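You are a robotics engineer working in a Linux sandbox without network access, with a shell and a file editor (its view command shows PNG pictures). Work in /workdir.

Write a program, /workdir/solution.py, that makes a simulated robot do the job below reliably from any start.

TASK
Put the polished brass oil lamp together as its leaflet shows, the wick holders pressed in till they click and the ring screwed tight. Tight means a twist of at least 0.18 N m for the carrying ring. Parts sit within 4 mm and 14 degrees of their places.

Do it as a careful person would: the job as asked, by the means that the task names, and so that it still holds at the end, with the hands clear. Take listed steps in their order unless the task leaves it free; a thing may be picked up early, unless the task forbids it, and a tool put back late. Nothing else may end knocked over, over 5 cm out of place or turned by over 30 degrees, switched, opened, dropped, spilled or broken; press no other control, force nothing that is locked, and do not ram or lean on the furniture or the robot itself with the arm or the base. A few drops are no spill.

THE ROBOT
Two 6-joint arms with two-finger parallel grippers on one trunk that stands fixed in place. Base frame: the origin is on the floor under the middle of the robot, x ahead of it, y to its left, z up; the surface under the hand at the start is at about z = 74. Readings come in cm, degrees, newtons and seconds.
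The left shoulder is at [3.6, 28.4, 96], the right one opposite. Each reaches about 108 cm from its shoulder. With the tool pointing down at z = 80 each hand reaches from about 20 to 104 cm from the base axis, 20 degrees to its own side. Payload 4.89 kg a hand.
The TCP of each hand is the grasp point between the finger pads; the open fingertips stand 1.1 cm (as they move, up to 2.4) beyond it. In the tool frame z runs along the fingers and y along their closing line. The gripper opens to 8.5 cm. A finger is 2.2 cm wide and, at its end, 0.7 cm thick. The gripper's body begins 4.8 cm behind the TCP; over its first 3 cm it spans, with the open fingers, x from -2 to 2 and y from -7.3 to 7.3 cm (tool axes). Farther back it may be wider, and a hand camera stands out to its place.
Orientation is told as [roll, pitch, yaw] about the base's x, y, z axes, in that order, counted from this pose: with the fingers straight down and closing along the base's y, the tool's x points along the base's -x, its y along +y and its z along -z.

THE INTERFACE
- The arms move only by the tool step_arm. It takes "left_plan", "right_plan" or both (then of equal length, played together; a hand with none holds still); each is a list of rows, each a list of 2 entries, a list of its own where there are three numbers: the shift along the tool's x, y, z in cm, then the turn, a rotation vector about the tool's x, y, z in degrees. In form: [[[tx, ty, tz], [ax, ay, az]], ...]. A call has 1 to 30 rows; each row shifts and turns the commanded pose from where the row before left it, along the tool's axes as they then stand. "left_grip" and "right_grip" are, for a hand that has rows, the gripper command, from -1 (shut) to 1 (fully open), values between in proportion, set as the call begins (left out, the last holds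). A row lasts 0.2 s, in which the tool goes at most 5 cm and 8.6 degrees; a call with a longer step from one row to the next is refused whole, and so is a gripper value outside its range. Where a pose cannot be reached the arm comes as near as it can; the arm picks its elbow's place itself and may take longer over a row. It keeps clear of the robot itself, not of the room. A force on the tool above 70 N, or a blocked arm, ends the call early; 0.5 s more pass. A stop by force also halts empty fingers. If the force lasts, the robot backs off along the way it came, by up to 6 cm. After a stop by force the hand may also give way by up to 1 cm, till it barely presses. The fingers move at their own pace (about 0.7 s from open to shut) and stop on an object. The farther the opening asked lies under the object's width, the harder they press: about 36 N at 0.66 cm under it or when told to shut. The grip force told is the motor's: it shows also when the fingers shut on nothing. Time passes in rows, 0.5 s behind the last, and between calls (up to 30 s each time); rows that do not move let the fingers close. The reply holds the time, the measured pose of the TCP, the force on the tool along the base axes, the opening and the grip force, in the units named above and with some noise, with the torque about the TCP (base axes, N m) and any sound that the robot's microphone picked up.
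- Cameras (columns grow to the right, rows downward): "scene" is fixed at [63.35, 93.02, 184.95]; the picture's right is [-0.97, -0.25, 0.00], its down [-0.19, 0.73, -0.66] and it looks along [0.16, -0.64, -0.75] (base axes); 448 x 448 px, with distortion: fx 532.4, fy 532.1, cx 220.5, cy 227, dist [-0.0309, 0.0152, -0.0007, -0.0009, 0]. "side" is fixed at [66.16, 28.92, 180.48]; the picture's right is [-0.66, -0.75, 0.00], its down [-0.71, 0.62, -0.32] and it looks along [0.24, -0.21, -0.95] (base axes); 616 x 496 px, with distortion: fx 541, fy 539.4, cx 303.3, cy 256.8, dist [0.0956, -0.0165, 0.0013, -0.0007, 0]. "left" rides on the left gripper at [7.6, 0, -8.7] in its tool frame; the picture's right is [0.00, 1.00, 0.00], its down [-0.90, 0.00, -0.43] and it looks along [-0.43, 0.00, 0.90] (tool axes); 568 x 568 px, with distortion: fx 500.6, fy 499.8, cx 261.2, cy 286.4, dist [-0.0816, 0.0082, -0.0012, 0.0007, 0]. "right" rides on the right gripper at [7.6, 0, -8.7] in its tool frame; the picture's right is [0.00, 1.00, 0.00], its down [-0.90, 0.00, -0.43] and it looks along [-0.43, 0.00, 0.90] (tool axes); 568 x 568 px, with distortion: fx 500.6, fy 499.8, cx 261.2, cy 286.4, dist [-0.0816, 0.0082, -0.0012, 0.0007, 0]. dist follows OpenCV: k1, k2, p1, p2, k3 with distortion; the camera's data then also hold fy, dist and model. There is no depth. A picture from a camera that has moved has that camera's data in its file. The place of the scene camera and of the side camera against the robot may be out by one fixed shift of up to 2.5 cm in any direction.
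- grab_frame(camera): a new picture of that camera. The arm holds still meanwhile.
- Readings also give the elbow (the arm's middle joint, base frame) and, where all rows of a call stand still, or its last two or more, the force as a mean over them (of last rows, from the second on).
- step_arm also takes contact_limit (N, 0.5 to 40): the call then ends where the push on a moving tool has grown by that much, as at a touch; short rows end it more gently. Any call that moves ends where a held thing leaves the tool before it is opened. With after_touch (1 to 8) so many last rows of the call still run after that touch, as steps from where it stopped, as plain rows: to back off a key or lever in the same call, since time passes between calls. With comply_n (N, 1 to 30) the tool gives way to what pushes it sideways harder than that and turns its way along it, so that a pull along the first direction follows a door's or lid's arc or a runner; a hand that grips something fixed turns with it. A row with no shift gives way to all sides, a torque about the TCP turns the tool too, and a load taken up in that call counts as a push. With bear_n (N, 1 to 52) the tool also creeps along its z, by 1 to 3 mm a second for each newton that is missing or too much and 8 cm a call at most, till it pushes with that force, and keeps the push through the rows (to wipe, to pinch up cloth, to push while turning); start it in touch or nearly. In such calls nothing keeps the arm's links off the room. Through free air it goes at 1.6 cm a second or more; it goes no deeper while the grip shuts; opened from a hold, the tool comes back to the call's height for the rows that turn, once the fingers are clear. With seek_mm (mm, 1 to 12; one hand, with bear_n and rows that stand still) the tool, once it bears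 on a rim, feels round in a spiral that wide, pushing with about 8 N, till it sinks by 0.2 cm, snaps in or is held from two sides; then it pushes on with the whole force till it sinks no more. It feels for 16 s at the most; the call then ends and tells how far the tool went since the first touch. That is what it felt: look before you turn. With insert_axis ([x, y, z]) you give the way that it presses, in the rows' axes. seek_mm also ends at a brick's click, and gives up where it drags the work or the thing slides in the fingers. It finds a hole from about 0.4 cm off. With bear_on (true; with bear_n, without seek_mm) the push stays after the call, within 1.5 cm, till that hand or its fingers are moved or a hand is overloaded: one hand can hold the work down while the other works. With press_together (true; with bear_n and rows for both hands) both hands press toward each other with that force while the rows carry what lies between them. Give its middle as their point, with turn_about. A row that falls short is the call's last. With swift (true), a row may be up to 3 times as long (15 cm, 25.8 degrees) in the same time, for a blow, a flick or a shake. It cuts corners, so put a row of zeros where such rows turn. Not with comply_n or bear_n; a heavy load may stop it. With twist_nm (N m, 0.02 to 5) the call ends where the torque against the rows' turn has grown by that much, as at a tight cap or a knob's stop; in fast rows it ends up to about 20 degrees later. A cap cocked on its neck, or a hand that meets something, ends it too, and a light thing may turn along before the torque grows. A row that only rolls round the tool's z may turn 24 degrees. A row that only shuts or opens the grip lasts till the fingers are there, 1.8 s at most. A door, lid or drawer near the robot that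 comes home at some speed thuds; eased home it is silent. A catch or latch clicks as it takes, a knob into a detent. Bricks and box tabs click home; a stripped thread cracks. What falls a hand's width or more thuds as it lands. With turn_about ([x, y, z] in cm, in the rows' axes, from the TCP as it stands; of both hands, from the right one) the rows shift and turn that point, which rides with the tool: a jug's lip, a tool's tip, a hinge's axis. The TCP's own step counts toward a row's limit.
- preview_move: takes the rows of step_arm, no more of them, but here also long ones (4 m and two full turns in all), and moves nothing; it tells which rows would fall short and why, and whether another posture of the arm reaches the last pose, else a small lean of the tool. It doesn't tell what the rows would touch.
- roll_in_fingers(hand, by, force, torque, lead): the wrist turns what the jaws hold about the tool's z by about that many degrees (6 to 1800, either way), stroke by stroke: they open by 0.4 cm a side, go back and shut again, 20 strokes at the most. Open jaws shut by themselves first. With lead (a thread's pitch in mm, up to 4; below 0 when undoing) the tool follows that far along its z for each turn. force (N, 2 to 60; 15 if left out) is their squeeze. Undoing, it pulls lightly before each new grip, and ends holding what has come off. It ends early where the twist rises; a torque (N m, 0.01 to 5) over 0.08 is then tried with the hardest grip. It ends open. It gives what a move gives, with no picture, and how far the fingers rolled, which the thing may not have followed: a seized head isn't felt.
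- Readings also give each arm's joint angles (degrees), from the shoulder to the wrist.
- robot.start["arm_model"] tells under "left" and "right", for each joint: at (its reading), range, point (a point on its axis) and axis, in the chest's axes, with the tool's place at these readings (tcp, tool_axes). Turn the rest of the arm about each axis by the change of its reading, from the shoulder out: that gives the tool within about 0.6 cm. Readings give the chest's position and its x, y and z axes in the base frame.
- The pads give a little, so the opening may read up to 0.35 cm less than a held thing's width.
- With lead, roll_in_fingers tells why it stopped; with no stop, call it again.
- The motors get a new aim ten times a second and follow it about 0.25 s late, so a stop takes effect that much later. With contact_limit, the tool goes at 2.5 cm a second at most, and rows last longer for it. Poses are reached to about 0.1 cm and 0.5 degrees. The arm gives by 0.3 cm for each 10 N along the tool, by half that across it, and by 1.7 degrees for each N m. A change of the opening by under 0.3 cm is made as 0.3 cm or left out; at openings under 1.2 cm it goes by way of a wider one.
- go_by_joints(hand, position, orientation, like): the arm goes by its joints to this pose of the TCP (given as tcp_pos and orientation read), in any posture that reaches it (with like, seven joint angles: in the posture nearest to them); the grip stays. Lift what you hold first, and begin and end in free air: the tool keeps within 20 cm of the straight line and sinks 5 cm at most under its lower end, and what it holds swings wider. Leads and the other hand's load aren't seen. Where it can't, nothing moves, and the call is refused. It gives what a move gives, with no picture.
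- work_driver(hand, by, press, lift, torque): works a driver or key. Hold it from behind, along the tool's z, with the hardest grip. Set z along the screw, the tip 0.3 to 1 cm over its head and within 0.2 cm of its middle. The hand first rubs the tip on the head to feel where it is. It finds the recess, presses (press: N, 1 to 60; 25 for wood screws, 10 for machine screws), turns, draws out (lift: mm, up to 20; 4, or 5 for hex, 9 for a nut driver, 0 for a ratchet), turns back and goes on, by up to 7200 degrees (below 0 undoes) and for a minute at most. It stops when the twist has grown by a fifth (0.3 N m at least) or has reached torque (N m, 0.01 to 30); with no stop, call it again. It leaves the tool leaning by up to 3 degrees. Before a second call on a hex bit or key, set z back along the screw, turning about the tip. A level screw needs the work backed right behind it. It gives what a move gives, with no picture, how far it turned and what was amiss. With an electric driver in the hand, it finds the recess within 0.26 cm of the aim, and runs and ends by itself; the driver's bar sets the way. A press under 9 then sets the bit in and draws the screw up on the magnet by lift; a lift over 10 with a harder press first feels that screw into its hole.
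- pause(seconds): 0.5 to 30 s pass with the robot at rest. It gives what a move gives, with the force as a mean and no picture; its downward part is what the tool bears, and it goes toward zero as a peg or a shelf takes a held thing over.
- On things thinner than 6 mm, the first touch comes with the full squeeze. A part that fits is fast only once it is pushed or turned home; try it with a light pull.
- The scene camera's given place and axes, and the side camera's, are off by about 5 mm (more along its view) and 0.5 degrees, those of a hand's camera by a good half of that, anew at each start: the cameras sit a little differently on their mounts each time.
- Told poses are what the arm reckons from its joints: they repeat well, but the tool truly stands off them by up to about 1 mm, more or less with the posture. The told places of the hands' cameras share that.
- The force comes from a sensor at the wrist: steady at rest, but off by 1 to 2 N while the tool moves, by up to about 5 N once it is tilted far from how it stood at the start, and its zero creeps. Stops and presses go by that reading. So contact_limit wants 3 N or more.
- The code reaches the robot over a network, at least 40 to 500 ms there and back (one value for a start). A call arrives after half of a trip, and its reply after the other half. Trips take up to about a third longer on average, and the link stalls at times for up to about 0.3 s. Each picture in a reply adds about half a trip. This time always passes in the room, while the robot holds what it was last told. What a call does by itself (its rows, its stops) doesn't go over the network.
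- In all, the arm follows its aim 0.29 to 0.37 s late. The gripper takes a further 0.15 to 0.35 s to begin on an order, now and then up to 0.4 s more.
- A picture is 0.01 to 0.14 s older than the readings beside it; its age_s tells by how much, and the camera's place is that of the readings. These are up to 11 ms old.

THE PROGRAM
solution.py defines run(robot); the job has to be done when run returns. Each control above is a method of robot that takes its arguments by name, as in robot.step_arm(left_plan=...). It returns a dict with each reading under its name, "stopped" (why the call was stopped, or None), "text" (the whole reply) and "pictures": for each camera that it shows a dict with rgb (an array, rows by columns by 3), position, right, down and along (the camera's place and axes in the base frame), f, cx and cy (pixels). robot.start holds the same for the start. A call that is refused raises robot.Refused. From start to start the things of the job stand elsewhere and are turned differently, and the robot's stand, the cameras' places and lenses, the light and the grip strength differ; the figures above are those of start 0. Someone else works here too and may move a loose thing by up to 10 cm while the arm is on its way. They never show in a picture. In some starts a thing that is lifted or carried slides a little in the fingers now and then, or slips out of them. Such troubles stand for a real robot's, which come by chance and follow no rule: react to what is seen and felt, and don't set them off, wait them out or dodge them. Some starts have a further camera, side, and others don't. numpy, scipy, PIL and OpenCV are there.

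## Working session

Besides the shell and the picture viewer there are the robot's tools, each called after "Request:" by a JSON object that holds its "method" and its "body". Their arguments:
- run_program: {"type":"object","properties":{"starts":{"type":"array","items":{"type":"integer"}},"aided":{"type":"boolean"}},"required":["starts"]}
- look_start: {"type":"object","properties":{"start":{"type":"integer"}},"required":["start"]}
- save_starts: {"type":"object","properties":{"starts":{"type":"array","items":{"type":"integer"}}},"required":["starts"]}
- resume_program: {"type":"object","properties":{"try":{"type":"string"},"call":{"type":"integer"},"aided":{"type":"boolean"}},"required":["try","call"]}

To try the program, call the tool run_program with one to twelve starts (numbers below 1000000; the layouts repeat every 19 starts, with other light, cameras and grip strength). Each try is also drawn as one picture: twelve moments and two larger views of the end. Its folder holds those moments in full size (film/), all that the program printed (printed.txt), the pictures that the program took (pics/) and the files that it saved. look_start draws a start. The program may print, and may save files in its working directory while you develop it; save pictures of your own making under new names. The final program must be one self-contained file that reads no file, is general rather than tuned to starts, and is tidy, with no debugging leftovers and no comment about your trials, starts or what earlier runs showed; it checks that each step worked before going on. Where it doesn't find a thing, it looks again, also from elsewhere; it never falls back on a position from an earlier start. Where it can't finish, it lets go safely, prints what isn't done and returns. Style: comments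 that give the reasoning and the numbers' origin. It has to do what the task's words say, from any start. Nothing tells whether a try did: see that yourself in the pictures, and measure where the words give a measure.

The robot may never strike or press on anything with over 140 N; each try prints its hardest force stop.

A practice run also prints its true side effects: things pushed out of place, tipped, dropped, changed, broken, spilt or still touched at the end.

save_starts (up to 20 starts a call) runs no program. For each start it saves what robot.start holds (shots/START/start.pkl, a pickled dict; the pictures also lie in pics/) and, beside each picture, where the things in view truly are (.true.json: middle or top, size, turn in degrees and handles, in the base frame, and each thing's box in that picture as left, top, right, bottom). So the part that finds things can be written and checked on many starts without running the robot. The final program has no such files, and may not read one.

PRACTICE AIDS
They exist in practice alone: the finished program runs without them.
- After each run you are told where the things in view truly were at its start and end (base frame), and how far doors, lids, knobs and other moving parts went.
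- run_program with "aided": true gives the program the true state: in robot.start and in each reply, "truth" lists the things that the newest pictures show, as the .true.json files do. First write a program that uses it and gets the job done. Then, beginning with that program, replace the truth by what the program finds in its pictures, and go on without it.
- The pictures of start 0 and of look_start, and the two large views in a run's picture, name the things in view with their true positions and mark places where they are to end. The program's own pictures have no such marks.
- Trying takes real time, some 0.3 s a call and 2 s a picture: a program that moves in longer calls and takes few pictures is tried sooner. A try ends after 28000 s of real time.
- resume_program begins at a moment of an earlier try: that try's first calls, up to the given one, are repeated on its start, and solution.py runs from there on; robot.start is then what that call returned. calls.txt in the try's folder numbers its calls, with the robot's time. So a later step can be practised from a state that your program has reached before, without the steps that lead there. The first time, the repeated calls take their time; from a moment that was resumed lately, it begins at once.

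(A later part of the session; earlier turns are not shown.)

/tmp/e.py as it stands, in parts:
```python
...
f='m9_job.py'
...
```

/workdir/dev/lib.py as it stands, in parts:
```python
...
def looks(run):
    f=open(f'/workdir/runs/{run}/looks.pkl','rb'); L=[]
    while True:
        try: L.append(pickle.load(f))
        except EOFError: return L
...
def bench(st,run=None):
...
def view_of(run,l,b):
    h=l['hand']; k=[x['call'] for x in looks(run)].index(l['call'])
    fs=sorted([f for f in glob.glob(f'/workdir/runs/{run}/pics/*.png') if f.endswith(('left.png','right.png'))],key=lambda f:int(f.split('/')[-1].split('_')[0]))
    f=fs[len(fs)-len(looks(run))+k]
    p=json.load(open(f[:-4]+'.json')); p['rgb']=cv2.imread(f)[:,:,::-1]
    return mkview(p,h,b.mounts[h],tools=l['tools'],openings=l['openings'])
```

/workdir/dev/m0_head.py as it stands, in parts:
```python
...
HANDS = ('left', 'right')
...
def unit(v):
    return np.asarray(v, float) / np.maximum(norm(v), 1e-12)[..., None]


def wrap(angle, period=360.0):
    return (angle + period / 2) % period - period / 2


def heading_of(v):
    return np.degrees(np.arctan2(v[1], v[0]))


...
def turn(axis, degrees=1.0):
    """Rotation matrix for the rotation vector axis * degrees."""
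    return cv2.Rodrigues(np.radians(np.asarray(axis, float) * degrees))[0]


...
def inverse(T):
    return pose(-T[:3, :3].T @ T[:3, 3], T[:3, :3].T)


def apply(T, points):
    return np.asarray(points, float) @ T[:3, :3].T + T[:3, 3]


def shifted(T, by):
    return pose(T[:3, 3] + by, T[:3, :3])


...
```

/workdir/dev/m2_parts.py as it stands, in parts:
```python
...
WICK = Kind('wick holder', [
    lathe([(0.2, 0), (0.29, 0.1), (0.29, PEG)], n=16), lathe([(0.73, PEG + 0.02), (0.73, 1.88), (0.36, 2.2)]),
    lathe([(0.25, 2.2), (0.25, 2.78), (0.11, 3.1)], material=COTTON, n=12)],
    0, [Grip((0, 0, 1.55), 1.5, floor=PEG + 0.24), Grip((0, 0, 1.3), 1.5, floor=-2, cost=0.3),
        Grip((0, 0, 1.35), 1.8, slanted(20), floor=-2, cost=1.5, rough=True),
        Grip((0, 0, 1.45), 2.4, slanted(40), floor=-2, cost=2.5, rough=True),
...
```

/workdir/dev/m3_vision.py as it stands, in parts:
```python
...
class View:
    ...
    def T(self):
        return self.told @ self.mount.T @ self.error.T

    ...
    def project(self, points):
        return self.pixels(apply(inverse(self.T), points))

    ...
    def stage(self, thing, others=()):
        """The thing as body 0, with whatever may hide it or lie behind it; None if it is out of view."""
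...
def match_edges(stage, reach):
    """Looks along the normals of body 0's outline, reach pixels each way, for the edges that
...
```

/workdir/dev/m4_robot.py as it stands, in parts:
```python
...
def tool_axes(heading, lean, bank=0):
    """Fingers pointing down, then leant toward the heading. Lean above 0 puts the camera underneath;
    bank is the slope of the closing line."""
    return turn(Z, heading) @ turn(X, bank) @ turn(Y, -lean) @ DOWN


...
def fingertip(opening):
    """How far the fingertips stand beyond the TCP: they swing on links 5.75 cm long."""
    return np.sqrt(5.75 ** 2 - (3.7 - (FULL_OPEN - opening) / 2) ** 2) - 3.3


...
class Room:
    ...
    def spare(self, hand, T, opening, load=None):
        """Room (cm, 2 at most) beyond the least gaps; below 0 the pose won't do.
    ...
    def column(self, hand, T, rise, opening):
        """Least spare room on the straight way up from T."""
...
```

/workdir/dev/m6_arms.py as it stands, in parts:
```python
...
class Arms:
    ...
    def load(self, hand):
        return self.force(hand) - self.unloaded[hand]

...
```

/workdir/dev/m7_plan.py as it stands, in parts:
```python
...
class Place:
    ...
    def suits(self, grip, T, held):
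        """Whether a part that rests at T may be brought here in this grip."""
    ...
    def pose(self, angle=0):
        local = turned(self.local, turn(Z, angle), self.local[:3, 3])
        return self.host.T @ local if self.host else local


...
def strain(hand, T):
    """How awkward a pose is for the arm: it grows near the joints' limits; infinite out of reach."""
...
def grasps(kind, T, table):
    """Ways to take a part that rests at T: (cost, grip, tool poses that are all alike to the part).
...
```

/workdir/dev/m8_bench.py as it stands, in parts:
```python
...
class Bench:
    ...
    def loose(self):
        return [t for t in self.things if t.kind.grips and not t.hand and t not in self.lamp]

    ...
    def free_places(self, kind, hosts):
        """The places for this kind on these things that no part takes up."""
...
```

Request:
{"method": "run_program", "body": {"starts": [194,195,196,197,198,199,200,201,202,203,205,206], "aided": true}}

```text
start 194: the program ran to its end; ended at 940 s after 469 calls; force stops 0; side effects: none; picture: runs/040_start194/film.png
truly, at the start (base frame, cm): baluster middle [68.1, 51.3, 76.3], turned 77.0 degrees; drip pan middle [91.7, 33.3, 74.9], turned 171.0 degrees; shade bracket middle [90.9, 46.2, 74.7], turned -19.0 degrees; oil font middle [82.3, -2.9, 75.8], turned -6.0 degrees; font lid middle [82.0, 59.5, 76.1], turned 147.0 degrees; lamp shade middle [85.0, -19.2, 78.6], turned -90.0 degrees; lamp shade middle [85.0, -24.8, 78.6], turned -90.0 degrees; wick holder middle [92.9, -1.1, 74.7], turned -120.0 degrees; wick holder middle [64.8, 21.6, 74.7], turned -14.0 degrees; wick holder middle [79.2, -12.4, 74.7], turned -61.0 degrees; wick holder middle [61.8, -11.7, 74.7],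 turned -158.0 degrees; carrying ring middle [66.6, 4.8, 74.9], turned -161.0 degrees
truly, at the end (base frame, cm): baluster middle [81.1, 14.9, 78.9], turned 49.0 degrees; drip pan middle [81.0, 14.9, 82.1], turned 157.0 degrees; shade bracket middle [81.0, 14.9, 83.7], turned -94.0 degrees; oil font middle [81.0, 15.0, 86.2], turned -4.0 degrees; font lid middle [81.0, 15.0, 90.1], turned 114.0 degrees; lamp shade middle [80.5, 7.4, 87.4], turned -93.0 degrees; lamp shade middle [81.5, 22.5, 87.4], turned -94.0 degrees; wick holder middle [84.7, 10.7, 88.6], turned -125.0 degrees; wick holder middle [85.3, 18.7, 88.6], turned 130.0 degrees; wick holder middle [77.3, 19.3, 88.5], turned 177.0 degrees; wick holder middle [76.8, 11.3, 88.5], turned 160.0 degrees; carrying ring middle [81.0, 14.9, 94.9], turned -118.0 degrees
462 all on, t = 924.8

start 195: the program ran to its end; ended at 1044 s after 492 calls; force stops 0; side effects: none; picture: runs/040_start195/film.png
truly, at the start (base frame, cm): baluster middle [65.6, 25.1, 76.3], turned 5.0 degrees; drip pan middle [78.6, 27.1, 74.9], turned 49.0 degrees; shade bracket middle [71.4, 40.3, 74.7], turned 179.0 degrees; oil font middle [87.2, -4.7, 75.8], turned 22.0 degrees; font lid middle [64.0, 18.3, 76.1], turned -77.0 degrees; lamp shade middle [85.0, -24.2, 78.6], turned -90.0 degrees; lamp shade middle [85.0, -29.8, 78.6], turned -90.0 degrees; wick holder middle [97.0, -22.3, 74.7], turned -156.0 degrees; wick holder middle [61.8, -7.6, 74.7], turned 136.0 degrees; wick holder middle [83.9, -15.2, 74.7], turned 128.0 degrees; wick holder middle [92.5, -33.8, 74.7], turned -13.0 degrees; carrying ring middle [94.6, 19.4, 74.9], turned 152.0 degrees; lamp foot middle [81.0, 10.0, 83.5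], turned -90.0 degrees
truly, at the end (base frame, cm): baluster middle [81.0, 9.9, 78.9], turned 5.0 degrees; drip pan middle [81.0, 9.9, 82.1], turned 35.0 degrees; shade bracket middle [81.0, 9.9, 83.7], turned 90.0 degrees; oil font middle [81.0, 9.9, 86.2], turned 0.0 degrees; font lid middle [81.1, 9.9, 90.1], turned -81.0 degrees; lamp shade middle [81.0, 2.2, 87.4], turned -90.0 degrees; lamp shade middle [81.0, 17.4, 87.4], turned -90.0 degrees; wick holder middle [77.0, 5.9, 88.5], turned -119.0 degrees; wick holder middle [85.0, 5.9, 88.6], turned -135.0 degrees; wick holder middle [85.0, 13.9, 88.6], turned 126.0 degrees; wick holder middle [77.0, 13.9, 88.6], turned 178.0 degrees; carrying ring middle [81.1, 10.0, 94.9], turned 51.0 degrees
485 all on, t = 1025.7

start 196: the program ran to its end; ended at 1144 s after 504 calls; force stops 0; side effects: none; picture: runs/040_start196/film.png
truly, at the start (base frame, cm): baluster middle [91.8, 9.4, 76.3], turned 120.0 degrees; drip pan middle [73.6, 24.1, 74.9], turned -105.0 degrees; shade bracket middle [91.5, 40.7, 74.7], turned -91.0 degrees; oil font middle [72.1, -41.0, 75.8], turned 161.0 degrees; font lid middle [101.7, 26.9, 76.1], turned -119.0 degrees; lamp shade middle [85.0, -29.2, 78.6], turned -90.0 degrees; lamp shade middle [85.0, -34.8, 78.6], turned -90.0 degrees; wick holder middle [67.4, -5.0, 74.7], turned -52.0 degrees; wick holder middle [61.8, -16.6, 74.7], turned 31.0 degrees; wick holder middle [82.8, -13.8, 74.7], turned -91.0 degrees; wick holder middle [67.1, 5.9, 74.7], turned -17.0 degrees; carrying ring middle [82.8, -6.6, 74.9], turned 139.0 degrees; lamp foot middle [81.0, 5.0, 83.5], turned -90.0 degrees
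truly, at the end (base frame, cm): baluster middle [81.1, 5.0, 78.9], turned 118.0 degrees; drip pan middle [81.0, 5.0, 82.1], turned -120.0 degrees; shade bracket middle [80.9, 5.0, 83.7], turned 89.0 degrees; oil font middle [81.0, 5.0, 86.2], turned 180.0 degrees; font lid middle [81.0, 5.0, 90.1], turned -138.0 degrees; lamp shade middle [80.9, -2.6, 87.4], turned -91.0 degrees; lamp shade middle [80.9, 12.6, 87.4], turned -90.0 degrees; wick holder middle [77.1, 9.0, 88.6], turned -166.0 degrees; wick holder middle [85.0, 1.0, 88.5], turned -140.0 degrees; wick holder middle [77.0, 1.0, 88.5], turned -167.0 degrees; wick holder middle [85.1, 9.0, 88.6], turned 126.0 degrees; carrying ring middle [81.0, 5.1, 94.9], turned 50.0 degrees
170 carrying ring: stopped in row 5 (right hand): the held thing left the tool; the commanded pose is now the measured one
497 all on, t = 1124.0

start 197: the program ran to its end; ended at 1084 s after 499 calls; force stops 0; side effects: none; picture: runs/040_start197/film.png
truly, at the start (base frame, cm): baluster middle [96.9, 49.1, 76.3], turned -29.0 degrees; drip pan middle [83.6, 36.2, 74.9], turned -9.0 degrees; shade bracket middle [61.2, 33.2, 74.7], turned 92.0 degrees; oil font middle [86.6, -10.3, 75.8], turned -100.0 degrees; font lid middle [69.4, 38.6, 76.1], turned -97.0 degrees; lamp shade middle [85.0, -24.2, 78.6], turned -90.0 degrees; lamp shade middle [85.0, -29.8, 78.6], turned -90.0 degrees; wick holder middle [70.7, 11.7, 74.7], turned -90.0 degrees; wick holder middle [67.9, 4.4, 74.7], turned 127.0 degrees; wick holder middle [74.7, -25.8, 74.7], turned 135.0 degrees; wick holder middle [75.2, 0.3, 74.7], turned 158.0 degrees; carrying ring middle [65.8, -29.2, 74.9], turned 6.0 degrees; lamp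 foot middle [81.0, 10.0, 83.5], turned -90.0 degrees
truly, at the end (base frame, cm): baluster middle [81.1, 9.9, 78.9], turned -58.0 degrees; drip pan middle [81.0, 10.0, 82.1], turned -24.0 degrees; shade bracket middle [81.1, 9.9, 83.7], turned 89.0 degrees; oil font middle [81.1, 9.9, 86.2], turned -91.0 degrees; font lid middle [81.1, 9.9, 90.1], turned -126.0 degrees; lamp shade middle [80.9, 2.3, 87.4], turned -91.0 degrees; lamp shade middle [81.2, 17.5, 87.4], turned -91.0 degrees; wick holder middle [77.1, 14.0, 88.5], turned 127.0 degrees; wick holder middle [85.1, 13.8, 88.6], turned 129.0 degrees; wick holder middle [85.0, 5.9, 88.6], turned -136.0 degrees; wick holder middle [77.0, 6.0, 88.5], turned -173.0 degrees; carrying ring middle [81.1, 10.0, 94.9], turned 51.0 degrees
492 all on, t = 1066.2

start 198: the program ran to its end; ended at 1154 s after 536 calls; force stops 0; side effects: none; picture: runs/040_start198/film.png
truly, at the start (base frame, cm): baluster middle [67.8, 26.6, 76.3], turned -121.0 degrees; drip pan middle [85.6, 25.8, 74.9], turned -89.0 degrees; shade bracket middle [86.9, 38.0, 74.7], turned 172.0 degrees; oil font middle [88.4, -6.6, 75.8], turned -32.0 degrees; font lid middle [62.2, 43.8, 76.1], turned 164.0 degrees; lamp shade middle [85.0, -24.2, 78.6], turned -90.0 degrees; lamp shade middle [85.0, -29.8, 78.6], turned -90.0 degrees; wick holder middle [92.7, 7.9, 74.7], turned 2.0 degrees; wick holder middle [77.4, -38.9, 74.7], turned 151.0 degrees; wick holder middle [84.2, -17.5, 74.7], turned -143.0 degrees; wick holder middle [70.8, 0.0, 74.7], turned 158.0 degrees; carrying ring middle [70.9, -30.8, 74.9], turned -41.0 degrees; lamp foot middle [81.0, 10.0, 83.5], turned -90.0 degrees
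truly, at the end (base frame, cm): baluster middle [81.1, 9.9, 78.9], turned -137.0 degrees; drip pan middle [81.1, 10.0, 82.1], turned -104.0 degrees; shade bracket middle [81.1, 10.0, 83.7], turned 91.0 degrees; oil font middle [81.1, 10.0, 86.2], turned 1.0 degrees; font lid middle [81.1, 10.0, 90.1], turned 136.0 degrees; lamp shade middle [81.3, 2.4, 87.4], turned -89.0 degrees; lamp shade middle [81.0, 17.7, 87.4], turned -89.0 degrees; wick holder middle [85.0, 14.1, 88.6], turned 123.0 degrees; wick holder middle [77.2, 6.0, 88.6], turned 40.0 degrees; wick holder middle [77.0, 14.0, 88.5], turned 175.0 degrees; wick holder middle [85.2, 6.1, 88.6], turned -136.0 degrees; carrying ring middle [81.1, 10.1, 94.9], turned 54.0 degrees
384 wick holder: stopped in row 6 (right hand): the held thing left the tool; the commanded pose is now the measured one
529 all on, t = 1136.0

start 199: the program ran to its end; ended at 1199 s after 493 calls; force stops 0; side effects: none; picture: runs/040_start199/film.png
truly, at the start (base frame, cm): baluster middle [66.4, 6.3, 76.3], turned -85.0 degrees; drip pan middle [95.8, 34.8, 74.9], turned -135.0 degrees; shade bracket middle [72.2, 46.8, 74.7], turned -179.0 degrees; oil font middle [81.1, -12.3, 75.8], turned 59.0 degrees; font lid middle [66.7, 28.5, 76.1], turned -176.0 degrees; lamp shade middle [85.0, -29.2, 78.6], turned -90.0 degrees; lamp shade middle [85.0, -34.8, 78.6], turned -90.0 degrees; wick holder middle [69.8, 13.7, 74.7], turned -12.0 degrees; wick holder middle [64.6, -5.3, 74.7], turned -109.0 degrees; wick holder middle [93.1, -30.8, 74.7], turned 37.0 degrees; wick holder middle [63.2, -31.9, 74.7], turned -128.0 degrees; carrying ring middle [84.3, 20.8, 74.9], turned 160.0 degrees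; lamp foot middle [81.0, 5.0, 83.5], turned -90.0 degrees
truly, at the end (base frame, cm): baluster middle [81.0, 5.0, 78.9], turned -101.0 degrees; drip pan middle [81.1, 5.0, 82.1], turned -151.0 degrees; shade bracket middle [81.0, 5.0, 83.7], turned 90.0 degrees; oil font middle [81.0, 5.0, 86.2], turned 90.0 degrees; font lid middle [81.1, 5.0, 90.1], turned 172.0 degrees; lamp shade middle [81.0, -2.5, 87.4], turned -89.0 degrees; lamp shade middle [81.0, 12.6, 87.4], turned -89.0 degrees; wick holder middle [77.0, 9.0, 88.6], turned 140.0 degrees; wick holder middle [85.0, 9.0, 88.6], turned 135.0 degrees; wick holder middle [77.0, 1.0, 88.5], turned -157.0 degrees; wick holder middle [85.0, 1.0, 88.6], turned -134.0 degrees; carrying ring middle [81.1, 5.0, 94.9], turned 27.0 degrees
486 all on, t = 1177.4

start 200: the program ran to its end; ended at 1797 s after 663 calls; force stops 0; side effects: none; picture: runs/040_start200/film.png
truly, at the start (base frame, cm): baluster middle [70.4, 12.2, 76.3], turned 93.0 degrees; drip pan middle [89.0, 31.6, 74.9], turned -65.0 degrees; shade bracket middle [90.3, 55.3, 74.7], turned 70.0 degrees; oil font middle [85.3, -9.4, 75.8], turned -157.0 degrees; font lid middle [73.9, 40.3, 76.1], turned 114.0 degrees; lamp shade middle [90.0, -19.2, 78.6], turned -90.0 degrees; lamp shade middle [90.0, -24.8, 78.6], turned -90.0 degrees; wick holder middle [80.1, -27.8, 74.7], turned -156.0 degrees; wick holder middle [98.9, 9.2, 74.7], turned 17.0 degrees; wick holder middle [66.4, 26.7, 74.7], turned -77.0 degrees; wick holder middle [66.5, -18.9, 74.7], turned 35.0 degrees; carrying ring middle [67.8, -2.0, 74.9], turned 172.0 degrees
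truly, at the end (base frame, cm): baluster middle [86.1, 14.9, 78.9], turned 99.0 degrees; drip pan middle [86.0, 14.9, 82.1], turned -75.0 degrees; shade bracket middle [86.0, 14.9, 83.7], turned -85.0 degrees; oil font middle [86.0, 14.9, 86.2], turned -179.0 degrees; font lid middle [86.0, 15.0, 90.1], turned 90.0 degrees; lamp shade middle [85.4, 22.6, 87.4], turned -86.0 degrees; lamp shade middle [86.6, 7.4, 87.4], turned -85.0 degrees; wick holder middle [82.1, 10.8, 88.6], turned 102.0 degrees; wick holder middle [81.9, 18.8, 88.5], turned -157.0 degrees; wick holder middle [89.9, 19.0, 88.6], turned -140.0 degrees; wick holder middle [90.1, 11.0, 88.6], turned -134.0 degrees; carrying ring middle [86.0, 15.0, 94.9], turned 55.0 degrees
202 carrying ring: stopped in row 5 (left hand): the held thing left the tool; the commanded pose is now the measured one
655 all on, t = 1770.7

start 201: the program ran to its end; ended at 1148 s after 497 calls; force stops 0; side effects: none; picture: runs/040_start201/film.png
truly, at the start (base frame, cm): baluster middle [72.8, 15.0, 76.3], turned 10.0 degrees; drip pan middle [93.2, 22.4, 74.9], turned 54.0 degrees; shade bracket middle [98.1, 45.6, 74.7], turned -166.0 degrees; oil font middle [86.1, -16.6, 75.8], turned 104.0 degrees; font lid middle [73.6, 29.0, 76.1], turned -77.0 degrees; lamp shade middle [90.0, -29.2, 78.6], turned -90.0 degrees; lamp shade middle [90.0, -34.8, 78.6], turned -90.0 degrees; wick holder middle [72.7, -7.6, 74.7], turned 158.0 degrees; wick holder middle [100.1, 0.1, 74.7], turned -60.0 degrees; wick holder middle [66.1, -26.3, 74.7], turned -105.0 degrees; wick holder middle [65.6, -18.7, 74.7], turned 68.0 degrees; carrying ring middle [73.6, 0.0, 74.9], turned -52.0 degrees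; lamp foot middle [86.0, 5.0, 83.5], turned -90.0 degrees
truly, at the end (base frame, cm): baluster middle [86.0, 5.0, 78.9], turned 11.0 degrees; drip pan middle [85.9, 5.0, 82.1], turned 41.0 degrees; shade bracket middle [85.9, 5.0, 83.7], turned 90.0 degrees; oil font middle [86.0, 5.0, 86.2], turned 90.0 degrees; font lid middle [86.0, 5.0, 90.1], turned -94.0 degrees; lamp shade middle [86.0, 12.6, 87.4], turned -90.0 degrees; lamp shade middle [85.9, -2.6, 87.4], turned -90.0 degrees; wick holder middle [81.9, 1.0, 88.5], turned -165.0 degrees; wick holder middle [90.0, 8.9, 88.6], turned 142.0 degrees; wick holder middle [82.0, 9.0, 88.6], turned -151.0 degrees; wick holder middle [89.9, 0.9, 88.6], turned -135.0 degrees; carrying ring middle [86.0, 5.0, 94.9], turned 54.0 degrees
90 drip pan: the fingers missed it
490 all on, t = 1128.5

start 202: the program ran to its end; ended at 1020 s after 491 calls; force stops 0; side effects: none; picture: runs/040_start202/film.png
truly, at the start (base frame, cm): baluster middle [65.9, 7.8, 76.3], turned -89.0 degrees; drip pan middle [92.5, 27.6, 74.9], turned -126.0 degrees; shade bracket middle [75.3, 33.1, 74.7], turned 96.0 degrees; oil font middle [77.2, -20.5, 75.8], turned -79.0 degrees; font lid middle [69.0, 19.6, 76.1], turned -100.0 degrees; lamp shade middle [85.0, -29.2, 78.6], turned -90.0 degrees; lamp shade middle [85.0, -34.8, 78.6], turned -90.0 degrees; wick holder middle [86.2, -13.8, 74.7], turned 50.0 degrees; wick holder middle [59.0, 1.3, 74.7], turned -43.0 degrees; wick holder middle [77.0, -36.4, 74.7], turned 109.0 degrees; wick holder middle [71.3, 10.2, 74.7], turned 77.0 degrees; carrying ring middle [81.8, -7.3, 74.9], turned 1.0 degrees; lamp foot middle [81.0, 5.0, 83.5],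 turned -90.0 degrees
truly, at the end (base frame, cm): baluster middle [81.0, 5.0, 78.9], turned -103.0 degrees; drip pan middle [81.0, 5.0, 82.1], turned -142.0 degrees; shade bracket middle [81.0, 5.1, 83.7], turned -90.0 degrees; oil font middle [81.1, 5.1, 86.2], turned -90.0 degrees; font lid middle [81.0, 5.1, 90.1], turned -101.0 degrees; lamp shade middle [81.0, 12.6, 87.4], turned -91.0 degrees; lamp shade middle [81.0, -2.5, 87.4], turned -90.0 degrees; wick holder middle [85.0, 1.0, 88.6], turned -135.0 degrees; wick holder middle [85.1, 9.0, 88.6], turned 135.0 degrees; wick holder middle [77.1, 9.1, 88.6], turned -152.0 degrees; wick holder middle [77.0, 1.1, 88.5], turned -158.0 degrees; carrying ring middle [81.0, 5.0, 94.9], turned 52.0 degrees
484 all on, t = 1003.0

start 203: the program ran to its end; ended at 1078 s after 489 calls; force stops 0; side effects: none; picture: runs/040_start203/film.png
truly, at the start (base frame, cm): baluster middle [70.4, 58.4, 76.3], turned -118.0 degrees; drip pan middle [80.2, 36.3, 74.9], turned -8.0 degrees; shade bracket middle [101.2, 54.9, 74.7], turned -52.0 degrees; oil font middle [65.8, 13.7, 75.8], turned -23.0 degrees; font lid middle [67.9, 50.0, 76.1], turned 0.0 degrees; lamp shade middle [85.0, -19.2, 78.6], turned -90.0 degrees; lamp shade middle [85.0, -24.8, 78.6], turned -90.0 degrees; wick holder middle [86.1, -5.5, 74.7], turned -159.0 degrees; wick holder middle [72.5, -17.0, 74.7], turned -60.0 degrees; wick holder middle [89.0, -12.7, 74.7], turned -175.0 degrees; wick holder middle [76.0, -1.0, 74.7], turned 133.0 degrees; carrying ring middle [78.9, -7.7, 74.9], turned -64.0 degrees; lamp foot middle [81.0, 15.0, 83.5], turned -90.0 degrees
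truly, at the end (base frame, cm): baluster middle [81.1, 15.0, 78.9], turned -161.0 degrees; drip pan middle [81.1, 15.0, 82.1], turned -19.0 degrees; shade bracket middle [81.1, 15.0, 83.7], turned -87.0 degrees; oil font middle [81.1, 15.0, 86.2], turned 3.0 degrees; font lid middle [81.0, 15.1, 90.1], turned -29.0 degrees; lamp shade middle [80.7, 22.6, 87.4], turned -87.0 degrees; lamp shade middle [81.5, 7.4, 87.4], turned -87.0 degrees; wick holder middle [84.9, 19.2, 88.6], turned 130.0 degrees; wick holder middle [77.3, 10.8, 88.5], turned -148.0 degrees; wick holder middle [76.9, 18.8, 88.5], turned -169.0 degrees; wick holder middle [85.2, 11.2, 88.6], turned -137.0 degrees; carrying ring middle [81.0, 14.9, 94.9], turned -127.0 degrees
482 all on, t = 1056.4

start 205: the program ran to its end; ended at 1268 s after 550 calls; force stops 0; side effects: none; picture: runs/040_start205/film.png
truly, at the start (base frame, cm): baluster middle [63.1, 36.7, 76.3], turned 129.0 degrees; drip pan middle [83.9, 36.0, 74.9], turned 165.0 degrees; shade bracket middle [70.7, 39.3, 74.7], turned -78.0 degrees; oil font middle [64.3, 11.5, 75.8], turned 18.0 degrees; font lid middle [78.2, 63.1, 76.1], turned -42.0 degrees; lamp shade middle [85.0, -14.2, 78.6], turned -90.0 degrees; lamp shade middle [85.0, -19.8, 78.6], turned -90.0 degrees; wick holder middle [70.0, 26.4, 74.7], turned 155.0 degrees; wick holder middle [84.6, 7.4, 74.7], turned 147.0 degrees; wick holder middle [78.7, -16.5, 74.7], turned -80.0 degrees; wick holder middle [95.1, -5.2, 74.7], turned 18.0 degrees; carrying ring middle [60.3, -8.2, 74.9], turned 28.0 degrees; lamp foot middle [81.0, 20.0, 83.5], turned -90.0 degrees
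truly, at the end (base frame, cm): baluster middle [81.1, 20.0, 78.9], turned 116.0 degrees; drip pan middle [81.0, 20.0, 82.1], turned 154.0 degrees; shade bracket middle [81.0, 19.9, 83.7], turned -87.0 degrees; oil font middle [81.1, 19.9, 86.2], turned 2.0 degrees; font lid middle [80.9, 19.9, 90.1], turned -89.0 degrees; lamp shade middle [80.7, 27.6, 87.4], turned -88.0 degrees; lamp shade middle [81.4, 12.3, 87.4], turned -87.0 degrees; wick holder middle [85.2, 16.1, 88.6], turned -122.0 degrees; wick holder middle [84.9, 24.1, 88.6], turned 145.0 degrees; wick holder middle [76.9, 23.8, 88.5], turned -169.0 degrees; wick holder middle [77.2, 15.8, 88.5], turned -136.0 degrees; carrying ring middle [81.1, 20.0, 94.9], turned 55.0 degrees
137 font lid: it is not where it was
543 all on, t = 1250.3

start 206: the program ran to its end; ended at 1078 s after 521 calls; force stops 0; side effects: none; picture: runs/040_start206/film.png
truly, at the start (base frame, cm): baluster middle [95.5, 35.8, 76.3], turned -87.0 degrees; drip pan middle [82.4, 30.2, 74.9], turned 12.0 degrees; shade bracket middle [64.4, 36.7, 74.7], turned 76.0 degrees; oil font middle [92.5, -11.0, 75.8], turned -1.0 degrees; font lid middle [72.4, 43.5, 76.1], turned -64.0 degrees; lamp shade middle [85.0, -24.2, 78.6], turned -90.0 degrees; lamp shade middle [85.0, -29.8, 78.6], turned -90.0 degrees; wick holder middle [84.1, -7.5, 74.7], turned 28.0 degrees; wick holder middle [60.2, -21.1, 74.7], turned 86.0 degrees; wick holder middle [74.3, -26.0, 74.7], turned 175.0 degrees; wick holder middle [72.7, 0.0, 74.7], turned 172.0 degrees; carrying ring middle [64.1, 17.4, 74.9], turned 113.0 degrees; lamp foot middle [81.0, 10.0, 83.5], turned -90.0 degrees
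truly, at the end (base frame, cm): baluster middle [81.0, 9.9, 78.9], turned -103.0 degrees; drip pan middle [81.0, 9.9, 82.1], turned -3.0 degrees; shade bracket middle [80.9, 9.9, 83.7], turned -90.0 degrees; oil font middle [81.0, 9.9, 86.2], turned -1.0 degrees; font lid middle [81.0, 9.9, 90.1], turned -94.0 degrees; lamp shade middle [80.9, 2.3, 87.4], turned -90.0 degrees; lamp shade middle [81.0, 17.5, 87.4], turned -90.0 degrees; wick holder middle [77.0, 13.9, 88.6], turned 180.0 degrees; wick holder middle [85.0, 13.9, 88.6], turned 119.0 degrees; wick holder middle [76.9, 5.9, 88.6], turned 156.0 degrees; wick holder middle [84.9, 5.9, 88.6], turned -135.0 degrees; carrying ring middle [81.0, 9.9, 94.9], turned -127.0 degrees
90 shade bracket: it is not where it was
176 carrying ring: stopped in row 5 (left hand): the held thing left the tool; the commanded pose is now the measured one
303 wick holder: stopped in row 5 (left hand): the held thing left the tool; the commanded pose is now the measured one
514 all on, t = 1060.3
```

```bash
cd /workdir/dev; cat > t_yaw.py <<'E'
from lib import *
import sys
for run in sorted(r.split('/')[-1] for r in glob.glob('/workdir/runs/'+sys.argv[1])):
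    L=looks(run); row=[]; last={}; seen=set()
    for l in L:
        tr=l['truth']; tr=(tr['things'] if isinstance(tr,dict) else tr) or []
        for q in tr: last[q['name']]=q
        if not l['things'] or not l['lamp']: continue
        n=len(l['lamp'])
        if n not in seen and n in (1,2,3,4,5,7,13):
            seen.add(n); T=l['things'][l['lamp'][0]][1]
            row.append('%d:%5.1f/%s'%(n,wrap(heading_of(T[:3,0]),90),'%d'%wrap(last['lamp foot']['yaw'],90) if 'lamp foot' in last else '?'))
    print(run,*row,' end',[int(wrap(last[k]['yaw'],90)) for k in ('lamp foot','shade bracket','oil font') if k in last])
E
python3 t_yaw.py '0[34][670]_*'; grep -n "CARRY\|state\|RAKE" ../runs/040_start200/log.txt | cut -c1-150
```

```text
030_start157  end [0, 0, -1]
036_start170 1: -0.2/0 2:  0.2/0 3:  0.2/0 4: -0.4/0 5: -0.7/0 7: -1.3/-1 13: -1.1/-1  end [-1, -1, -1]
036_start171 1:  2.2/0 2:  0.5/0 3:  0.0/0 4: -0.1/0 5:  0.2/0 7: -0.4/0 13: -0.0/0  end [0, 0, -1]
036_start172 1:  0.6/0 2:  0.4/0 3:  0.4/0 4:  0.3/0 5:  0.6/0 7:  0.2/0 13:  0.2/0  end [0, 0, 0]
036_start173 1:  3.5/0 2:  1.7/0 3:  1.4/0 4:  1.2/0 5:  1.3/0 7:  1.0/0 13:  0.9/0  end [0, 1, 1]
036_start174 1:  1.3/0 2:  0.4/0 3:  0.3/0 4:  0.1/0 5:  0.3/0 7:  0.2/0 13:  0.6/0  end [0, 0, 0]
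036_start175 1:  3.8/0 2:  2.9/0 3:  2.6/0 4:  2.8/0 5:  2.6/0 7:  2.0/0 13:  2.5/0  end [0, 2, 2]
036_start176 1:  0.2/0 2:  0.3/0 3:  0.6/0 4:  0.5/0 5: -0.3/0 7: -0.3/0 13: -0.7/0  end [0, -1, 0]
036_start177 1: -1.2/0 2: -1.1/0 3: -0.6/0 4: -0.7/0 5: -0.9/0 7: -1.0/0 13: -1.3/0  end [0, -1, -1]
036_start178 1: -0.4/0 2: -0.1/0 3:  0.0/0 4: -0.0/0 5: -0.1/0 7: -0.3/0 13: -0.6/0  end [0, 0, -1]
036_start179 1:  0.2/0 2: -0.2/0 3: -0.2/0 4: -0.5/0 5: -0.4/0 7: -1.1/0 13: -1.0/0  end [0, -1, -1]
036_start180 1: -0.1/0 2:  0.4/0 3:  0.7/0 4:  0.4/0 5: -0.0/0 7: -0.2/0 13: -0.1/0  end [0, 0, 0]
036_start181 1:  5.0/0 2:  3.9/0 3:  3.6/0 4:  3.6/0 5:  3.7/0 7:  3.5/0 13:  3.6/0  end [0, 3, 4]
037_start182 1:  3.5/0 2:  1.5/0 3:  1.3/0 4:  0.9/0 5:  0.7/0 7: -0.1/0 13:  0.4/0  end [0, 0, 0]
037_start183 1:  0.5/0 2: -0.2/0 3: -0.4/0 4: -0.5/0 5: -0.5/0 7: -0.7/0 13: -0.8/0  end [0, -1, -1]
037_start184 1:  4.3/0 2:  2.4/0 3:  1.8/0 4:  1.7/0 5:  1.9/0 7:  1.8/0 13:  1.5/0  end [0, 1, 1]
037_start185 1:  2.2/0 2:  1.2/0 3:  0.4/0 4:  0.3/0  end [0, 0, 16]
037_start186 1:  0.8/0 2:  0.5/0 3:  0.0/0 4:  0.1/0 5:  0.4/0 7:  0.6/0 13: -0.9/0  end [0, 0, 0]
037_start187 1:  0.6/0 2: -0.5/0 3: -0.6/0 4: -0.0/0 5: -0.1/0 7: -0.1/0 13:  0.2/0  end [0, 0, 0]
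037_start188 1: -1.2/0 2: -1.0/0 3: -0.6/0 4: -0.8/0 5: -0.9/0 7: -0.8/0 13: -0.8/0  end [0, -1, -1]
037_start189 1:  0.4/0 2: -0.3/0 3: -0.2/0 4: -0.4/0 5: -0.2/0 7: -0.3/0 13: -0.3/0  end [0, -1, 0]
037_start190 1:  0.5/0 2:  0.1/0 3:  0.0/0 4: -0.5/0 5: -0.4/0 7: -0.7/0 13: -0.8/0  end [0, -1, -1]
037_start191 1:  2.9/0 2:  0.9/0 3:  0.2/0 4: -0.1/0 5: -0.0/0 7: -0.4/0 13: -0.2/0  end [0, -1, 0]
037_start192 1:  1.3/0 2:  0.8/0 3:  0.7/0 4:  0.5/0 5:  0.2/0 7:  0.3/0 13: -0.1/0  end [0, 0, 0]
037_start193 1:  0.4/0 2:  0.3/0 3:  0.4/0 4:  0.4/0 5:  0.3/0 7:  0.0/0 13: -0.3/0  end [0, 0, 0]
040_start194 1:  4.3/0 2:  3.9/0 3: -3.2/0 4: -3.5/0 5: -3.5/0 7: -3.7/0 13: -3.8/0  end [0, -4, -4]
040_start195 1: -0.8/0 2: -0.0/0 3:  0.5/0 4:  0.3/0 5:  0.4/0 7:  0.4/0 13:  0.1/0  end [0, 0, 0]
040_start196 1: -0.0/0 2: -0.0/0 3:  0.1/0 4: -0.3/0 5: -0.1/0 7: -0.2/0 13:  0.1/0  end [0, -1, 0]
040_start197 1: -0.5/0 2: -0.4/0 3: -0.4/0 4: -0.6/0 5: -0.6/0 7: -0.9/0 13: -1.3/0  end [0, -1, -1]
040_start198 1:  0.1/0 2: -0.5/0 3: -0.5/0 4: -0.5/0 5:  1.5/0 7:  1.0/0 13:  0.6/0  end [0, 1, 1]
040_start199 1:  2.0/0 2:  0.8/0 3:  0.6/0 4:  0.6/0 5:  0.6/0 7:  0.1/0 13: -0.3/0  end [0, 0, 0]
040_start200 1:  5.8/0 2:  5.2/0 3:  4.8/0 4:  4.6/0 5:  4.9/0 7:  1.5/0 13:  4.6/0  end [0, 5, 1]
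040_start201 1:  2.1/0 2:  0.7/0 3:  0.3/0 4:  0.3/0 5:  0.2/0 7: -0.3/-1 13: -0.0/-1  end [-1, 0, 0]
040_start202 1:  2.8/0 2:  1.4/0 3:  0.7/0 4:  0.3/0 5:  0.1/0 7: -0.0/0 13:  0.2/0  end [0, 0, 0]
040_start203 1:  4.6/0 2:  3.3/0 3:  3.0/0 4:  2.9/0 5:  3.2/0 7:  2.8/0 13:  3.4/0  end [0, 3, 3]
040_start205 1:  5.2/0 2:  3.4/0 3:  2.9/0 4:  2.9/0 5:  2.7/0 7:  2.0/0 13:  2.4/0  end [0, 3, 2]
040_start206 1:  0.7/0 2: -0.1/0 3: -0.2/0 4: -0.2/0 5: -0.2/0 7: -0.5/0 13: -0.3/0  end [0, 0, -1]
39:#   == state survey at call 38
40:#   CARRY wick holder left grip 0 h17 l40 > h0 l40 3.5 [98.94  9.21 74.73] [80.45  2.   74.73]
62:#   CARRY baluster left grip 0 h-16 l40 > h-9 l40 1.1 [70.3  12.15 76.31] [86.01 14.97 76.6 ]
97:#   == state baluster at call 80
98:#   CARRY drip pan left grip 0 h-0 l32 > h-10 l32 1.3 [88.97 31.62 74.91] [86.05 15.03 81.2 ]
129:#   == state drip pan at call 103
130:#   CARRY shade bracket left grip 0 h70 l28 > h-85 l28 2.1 [90.28 55.31 74.71] [86.08 15.01 83.  ]
158:#   == state shade bracket at call 124
159:#   CARRY oil font right grip 0 h23 l32 > h5 l32 1.3 [85.33 -9.47 75.82] [86.01 14.95 84.39]
192:#   == state oil font at call 150
193:#   CARRY font lid left grip 0 h14 l0 > h-10 l0 0.7 [73.87 40.33 76.11] [85.97 14.92 88.01]
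229:#   == state font lid at call 177
230:#   CARRY carrying ring right grip 1 h83 l-0 > h60 l-0 5.2 [67.75 -2.11 74.9 ] [66.7   9.75 75.55]
252:#   CARRY carrying ring left grip 0 h60 l-48 > h0 l56 2.5 [68.  12.  74.9] [68. 12. 74.]
280:#   CARRY carrying ring left grip 0 h57 l-56 > h0 l48 2.5 [68.85 13.85 74.9 ] [68. 12. 74.]
306:#   CARRY carrying ring left grip 0 h0 l0 > h-14 l-0 0.7 [68.   12.   76.68] [85.97 14.96 92.22]
428:#   == state carrying ring at call 325
429:#   CARRY wick holder right grip 0 h35 l-12 > h47 l78 2.1 [ 66.46 -19.01  74.73] [90.09 11.07 86.99]
481:#   == state wick holder at call 364
482:#   RAKE left [66.29 26.72 74.73] [63.94 26.72 76.58] [72.44 26.72 76.58] [ 0.  0. -1.]
489:#   RAKE left [82.    2.   74.73] [78.85  3.31 76.84] [86.21 -0.94 76.84] [ 0.25  0.07 -0.97]
495:#   RAKE right [ 80.11 -27.93  74.73] [ 83.11 -27.93  76.58] [ 77.61 -27.93  76.58] [ 0.  0. -1.]
616:#   RAKE right [ 76.25 -26.17  74.73] [ 76.25 -23.91  76.58] [ 76.25 -32.41  76.58] [ 0.  0. -1.]
623:#   RAKE right [88.68 -2.34 74.48] [86.79 -0.15 76.81] [89.54 -4.92 76.81] [ 0.26  0.   -0.97]
628:#   RAKE left [73.81 27.28 74.73] [71.53 27.28 76.58] [75.03 27.28 76.58] [ 0.  0. -1.]
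765:#   CARRY wick holder left grip 0 h-89 l-12 > h-58 l72 3.5 [76.15 27.45 74.8 ] [89.78 18.89 86.95]
817:#   == state wick holder at call 521
818:#   CARRY wick holder right grip 0 h-6 l12 > h166 l-78 3.5 [ 75.39 -34.35  74.73] [82.09 10.86 87.05]
885:#   == state wick holder at call 565
886:#   CARRY wick holder right grip 0 h-7 l-0 > h-60 l-0 3.3 [88.56 -7.   74.73] [85.22 -2.66 74.73]
909:#   CARRY wick holder right grip 0 h-60 l-8 > h31 l82 2.0 [86.   -4.   74.73] [81.89 18.79 86.97]
962:#   == state wick holder at call 617
963:#   CARRY lamp shade right grip 0 h0 l28 > h4 l28 1.2 [ 90.   -24.92  78.64] [86.43  7.27 83.01]
989:#   == state lamp shade at call 635
990:#   CARRY lamp shade right grip 0 h0 l44 > h5 l44 1.2 [ 89.99 -19.32  78.64] [85.34 22.49 83.05]
1017:#   == state lamp shade at call 655
```

```bash
cd /workdir/dev; cat > t_goal.py <<'E'
from lib import *
import time
run='040_start200'
st=pickle.load(open(f'/workdir/runs/{run}/state_364.pkl','rb')); b=bench(st,run)
for t in b.things: print(t.kind.name,t.middle,round(heading_of(t.T[:3,0]),1))
w=b.loose()[-1] if b.loose()[-1].kind is WICK else [t for t in b.loose() if t.kind is WICK][0]
room=b.room([w])
print('leaflet',b.leaflet.min(0),b.leaflet.max(0))
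for place in b.free_places(WICK,b.lamp):
    print('place',place.pose()[:3,3])
    for hand in HANDS:
        for lean in (-90,-82,-74,-66,66,74,82,90):
            row=''
            for h in range(-180,180,15):
                T=pose(apply(place.pose(),1.55*Z),tool_axes(h,lean))@pose((0,0,-(fingertip(1.5)-0.6)))
                s=min(room.spare(hand,T,1.5),room.column(hand,T,2.3,2.7))
                g=min(room.spare(None,T,1.5),room.column(None,T,2.3,2.7))
                row+='#' if s>=0 else 'g' if g<0 else '.' if s<-8 else 'a'
            print(hand.ljust(6),str(lean).rjust(4),row)
E
python3 t_goal.py
```

```text
lamp foot [85.9  14.8  83.43] 94.9
drip pan [85.89 14.8  82.05] -10.1
shade bracket [85.9  14.8  83.65] -85.1
wooden block [72.97 -9.09 74.76] 90.0
oil font [85.89 14.79 86.16] 1.5
shade rack [ 89.99 -22.12  74.83] 0.1
lamp shade [ 90.   -24.92  78.64] 0.1
lamp shade [ 89.99 -19.32  78.64] 0.1
baluster [85.89 14.81 78.85] 4.9
wick holder [66.29 26.72 74.73] 12.5
wick holder [82.    2.   74.73] 90.0
font lid [85.9  14.8  90.05] -25.1
wick holder [89.99 10.9  88.49] 136.5
wick holder [ 80.11 -27.93  74.73] -65.8
carrying ring [85.9  14.8  94.83] 63.3
leaflet [105.04 -13.52  74.  ] [120.28  29.29 100.4 ]
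place [82.   10.68 86.95]
left    -90 gggggggggggggggggggggggg
left    -82 gggggggggggggggggggggggg
left    -74 gggggggggggggggggggggggg
left    -66 gggggggggggggggggggggggg
left     66 gggggggggggggggggggggggg
left     74 gggggggggggggggggggggggg
left     82 gggggggggggggggggggggggg
left     90 gggggggggggggggggggggggg
right   -90 gggggggggggggggggggggggg
right   -82 gggggggggggggggggggggggg
right   -74 gggggggggggggggggggggggg
right   -66 gggggggggggggggggggggggg
right    66 gggggggggggggggggggggggg
right    74 gggggggggggggggggggggggg
right    82 gggggggggggggggggggggggg
right    90 gggggggggggggggggggggggg
place [81.78 18.68 86.95]
left    -90 gggggggggggggggggggggggg
left    -82 gggggggggggggggggggggggg
left    -74 gggggggggggggggggggggggg
left    -66 gggggggggggggggggggggggg
left     66 gggggggggggggggggggggggg
left     74 gggggggggggggggggggggggg
left     82 gggggggggggggggggggggggg
left     90 gggggggggggggggggggggggg
right   -90 gggggggggggggggggggggggg
right   -82 gggggggggggggggggggggggg
right   -74 gggggggggggggggggggggggg
right   -66 gggggggggggggggggggggggg
right    66 gggggggggggggggggggggggg
right    74 gggggggggggggggggggggggg
right    82 gggggggggggggggggggggggg
right    90 gggggggggggggggggggggggg
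place [89.78 18.89 86.95]
left    -90 gggggggggggggggggggggggg
left    -82 gggggggggggggggggggggggg
left    -74 gggggggggggggggggggggggg
left    -66 gggggggggggggggggggggggg
left     66 gggggggggggggggggggggggg
left     74 gggggggggggggggggggggggg
left     82 gggggggggggggggggggggggg
left     90 gggggggggggggggggggggggg
right   -90 gggggggggggggggggggggggg
right   -82 gggggggggggggggggggggggg
right   -74 gggggggggggggggggggggggg
right   -66 gggggggggggggggggggggggg
right    66 gggggggggggggggggggggggg
right    74 gggggggggggggggggggggggg
right    82 gggggggggggggggggggggggg
right    90 gggggggggggggggggggggggg
```

```bash
cd /workdir/dev; cat > t_rod.py <<'E'
from lib import *
import sys,re
# widths of the rod's silhouette against the model's, at the true turn, in the close pictures
res=[]
for run in sorted(r.split('/')[-1] for r in glob.glob('/workdir/runs/'+sys.argv[1])):
    for l in looks(run):
        if len(l['lamp']) not in (1,2,3): continue
        b=bench(l); foot=b.lamp[0]; foot.T=pose(foot.T[:3,3],turn(Z,90))
        v=view_of(run,l,b); st=v.stage(foot,b.things)
        if not st: continue
        own,normal,uv,found=match_edges(st,6)
        k=found&(own[:,2]>10)&(own[:,2]<16.8)
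        if k.sum()<15: continue
        P=apply(foot.T,own[k]); loc=apply(inverse(v.T),P)
        out=unit(v.project(P)-v.project(apply(foot.T,own[k]*(0,0,1))))
        sgn=np.sign((out*normal[k]).sum(1))
        d=((uv[k]-v.project(P))*normal[k]).sum(1)*sgn*loc[:,2]/v.f[0]
        side=((P-foot.T[:3,3])@np.cross(Z,foot.T[:3,3]-v.T[:3,3]))>0
        if min(side.sum(),(~side).sum())<6: continue
        h=wrap(heading_of(foot.T[:3,3]-v.T[:3,3]),90)
        res.append((h,np.median(d[side])+np.median(d[~side]),np.median(loc[:,2])))
res=np.array(res)
for lo in range(-45,45,10):
    k=(res[:,0]>=lo)&(res[:,0]<lo+10)
    if k.any(): print(lo,k.sum(),'excess width %.3f +- %.3f at %.0f cm'%(np.median(res[k,1]),res[k,1].std(),np.median(res[k,2])))
for lo,hi in ((0,12),(12,18),(18,30),(30,45),(45,80)):
    k=(res[:,2]>=lo)&(res[:,2]<hi)
    if k.any(): print('dist',lo,k.sum(),'excess width %.3f +- %.3f'%(np.median(res[k,1]),res[k,1].std()))
E
python3 t_rod.py '0[34][670]_start[12][0789]*'
```

```text
-45 17 excess width -0.033 +- 0.016 at 32 cm
-35 33 excess width -0.022 +- 0.014 at 32 cm
-25 60 excess width -0.006 +- 0.068 at 16 cm
-15 84 excess width -0.100 +- 0.070 at 16 cm
-5 10 excess width -0.033 +- 0.030 at 31 cm
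5 12 excess width -0.061 +- 0.044 at 32 cm
15 8 excess width 0.000 +- 0.023 at 16 cm
25 36 excess width -0.020 +- 0.016 at 34 cm
35 48 excess width -0.020 +- 0.017 at 32 cm
dist 12 142 excess width -0.009 +- 0.074
dist 18 14 excess width -0.037 +- 0.068
dist 30 152 excess width -0.027 +- 0.024
```

```bash
cd /workdir/dev; cat > t_goal.py <<'E'
from lib import *
import time,sys
run=sys.argv[1]
st=pickle.load(open(f'/workdir/runs/{run}/state_{sys.argv[2]}.pkl','rb')); b=bench(st,run)
room=b.room([t for t in b.loose() if t.kind is WICK])
T=pose((72,0,b.table))@WICK.rests[0]
for place in b.free_places(WICK,b.lamp):
    out=[]
    for cost,grip,tools in grasps(WICK,T,b.table):
        held=inverse(tools[0])@T
        if not place.suits(grip,T,held): continue
        for hand in HANDS:
            for a in range(0,360,15):
                tool=place.pose(a)@inverse(held)
                if strain(hand,tool)==np.inf: continue
                s0=room.spare(hand,tool,grip.width)
                if s0<-0.3: continue
                s=min(s0,*[room.spare(hand,shifted(tool,z*Z),grip.width+.7) for z in (0,1.15,2.3)])
                h=heading_of(tool[:3,1])-90; z=turn(Z,-h)@tool[:3,2]
                out.append((round(s,2),round(room.spare(None,tool,grip.width),2),hand,int(wrap(h)),int(np.degrees(np.arctan2(z[0],-z[2]))),round(cost,1),round(strain(hand,tool),1)))
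    out.sort(reverse=True); print(place.pose()[:3,3],sum(o[0]>=0 for o in out))
    for o in out[:6]: print('   ',*o)
E
python3 t_goal.py 040_start200 364; grep -n "CARRY wick" ../runs/036_start181/log.txt ../runs/02[157]_start{105,124,143,162}/log.txt 2>/dev/null | cut -c1-170
```

```text
[82.   10.68 86.95] 60
    0.31 0.31 left 136 -77 1.4 1.3
    0.31 0.31 left -43 77 1.4 0.1
    0.3 0.3 right 46 77 1.4 0.1
    0.23 0.23 right 76 77 1.4 1.1
    0.23 0.23 right 16 77 1.4 0.0
    0.23 0.23 right -103 -77 1.4 1.4
[81.78 18.68 86.95] 53
    0.31 0.31 right 46 77 1.4 0.1
    0.31 0.31 left 136 -77 1.4 1.1
    0.31 0.31 left -43 77 1.4 0.2
    0.23 0.23 right 166 -81 1.1 2.3
    0.23 0.23 right -13 81 1.1 1.2
    0.22 0.22 right 166 -77 1.4 1.2
[89.78 18.89 86.95] 8
    0.31 0.31 left 136 -77 1.4 1.1
    0.31 0.31 left -43 77 1.4 0.2
    0.22 0.22 left 136 -77 1.2 1.1
    0.22 0.22 left -43 77 1.2 0.2
    0.19 0.26 left -43 81 1.1 0.2
    0.08 0.08 left 136 -77 1.7 1.1
../runs/036_start181/log.txt:40:#   CARRY wick holder left grip 0 h17 l40 > h0 l40 3.4 [99.01  9.3  74.73] [80.45  2.   74.73]
../runs/036_start181/log.txt:384:#   CARRY wick holder right grip 0 h35 l-12 > h48 l78 2.1 [ 66.55 -18.88  74.73] [90.37 11.32 86.97]
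../runs/036_start181/log.txt:447:#   CARRY wick holder left grip 0 h-77 l-8 > h-41 l82 2.3 [66.37 26.79 74.73] [89.66 19.27 86.92]
../runs/036_start181/log.txt:499:#   CARRY wick holder right grip 0 h-156 l-12 > h19 l78 2.4 [ 80.19 -27.8   74.73] [82.33 10.88 86.95]
../runs/036_start181/log.txt:558:#   CARRY wick holder right grip 0 h0 l0 > h-60 l-0 3.3 [82.    2.   74.73] [85.22 -2.66 74.73]
../runs/036_start181/log.txt:580:#   CARRY wick holder right grip 0 h-60 l-12 > h33 l78 2.1 [86.   -4.   74.73] [81.66 18.81 86.9 ]
../runs/021_start124/log.txt:40:#   CARRY wick holder left grip 0 h17 l44 > h0 l44 3.5 [99.    9.23 74.76] [80.45  2.   74.76]
../runs/021_start124/log.txt:436:#   CARRY wick holder right grip 0 h35 l-12 > h46 l78 2.2 [ 66.52 -18.93  74.76] [90.39 11.01 87.04]
../runs/021_start124/log.txt:497:#   CARRY wick holder left grip 0 h-78 l-8 > h-43 l82 2.2 [66.37 26.75 74.76] [89.84 18.98 86.98]
../runs/021_start124/log.txt:553:#   CARRY wick holder right grip 0 h-156 l-8 > h46 l82 2.3 [ 80.13 -27.85  74.76] [82.24 10.9  87.02]
../runs/021_start124/log.txt:606:#   CARRY wick holder right grip 0 h0 l4 > h-60 l4 3.3 [82.    2.   74.76] [85.22 -2.66 74.76]
../runs/021_start124/log.txt:627:#   CARRY wick holder right grip 0 h-60 l-8 > h32 l82 2.0 [86.   -4.   74.76] [81.86 18.85 87.01]
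../runs/025_start143/log.txt:40:#   CARRY wick holder left grip 0 h17 l44 > h-0 l44 3.5 [98.96  9.22 74.72] [80.45  2.   74.72]
../runs/025_start143/log.txt:410:#   CARRY wick holder left grip 0 h36 l-12 > h-45 l78 2.7 [ 66.5  -18.94  74.72] [90.11 18.81 86.97]
../runs/025_start143/log.txt:448:#   CARRY wick holder left grip 0 h-77 l-12 > h-45 l78 3.4 [66.33 26.72 74.72] [90.11 18.81 86.97]
../runs/025_start143/log.txt:500:#   CARRY wick holder right grip 0 h-156 l-12 > h59 l78 2.7 [ 80.13 -27.86  74.72] [89.75 10.98 87.02]
../runs/025_start143/log.txt:560:#   CARRY wick holder right grip 0 h0 l8 > h-60 l8 3.3 [82.    2.   74.72] [85.22 -2.66 74.72]
../runs/025_start143/log.txt:585:#   CARRY wick holder right grip 0 h-60 l-8 > h60 l82 2.0 [86.   -4.   74.72] [81.98 10.89 87.02]
../runs/025_start143/log.txt:635:#   CARRY wick holder right grip 4 h15 l36 > h15 l36 7.2 [103.75  -7.02  74.72] [86.   -5.55 74.72]
../runs/025_start143/log.txt:655:#   CARRY wick holder right grip 4 h1 l40 > h30 l40 7.2 [103.65  -6.95  74.72] [86.78 -5.34 74.72]
../runs/025_start143/log.txt:677:#   CARRY wick holder right grip 0 h120 l-8 > h30 l82 2.1 [86.   -4.   74.72] [82.01 18.91 86.99]
```

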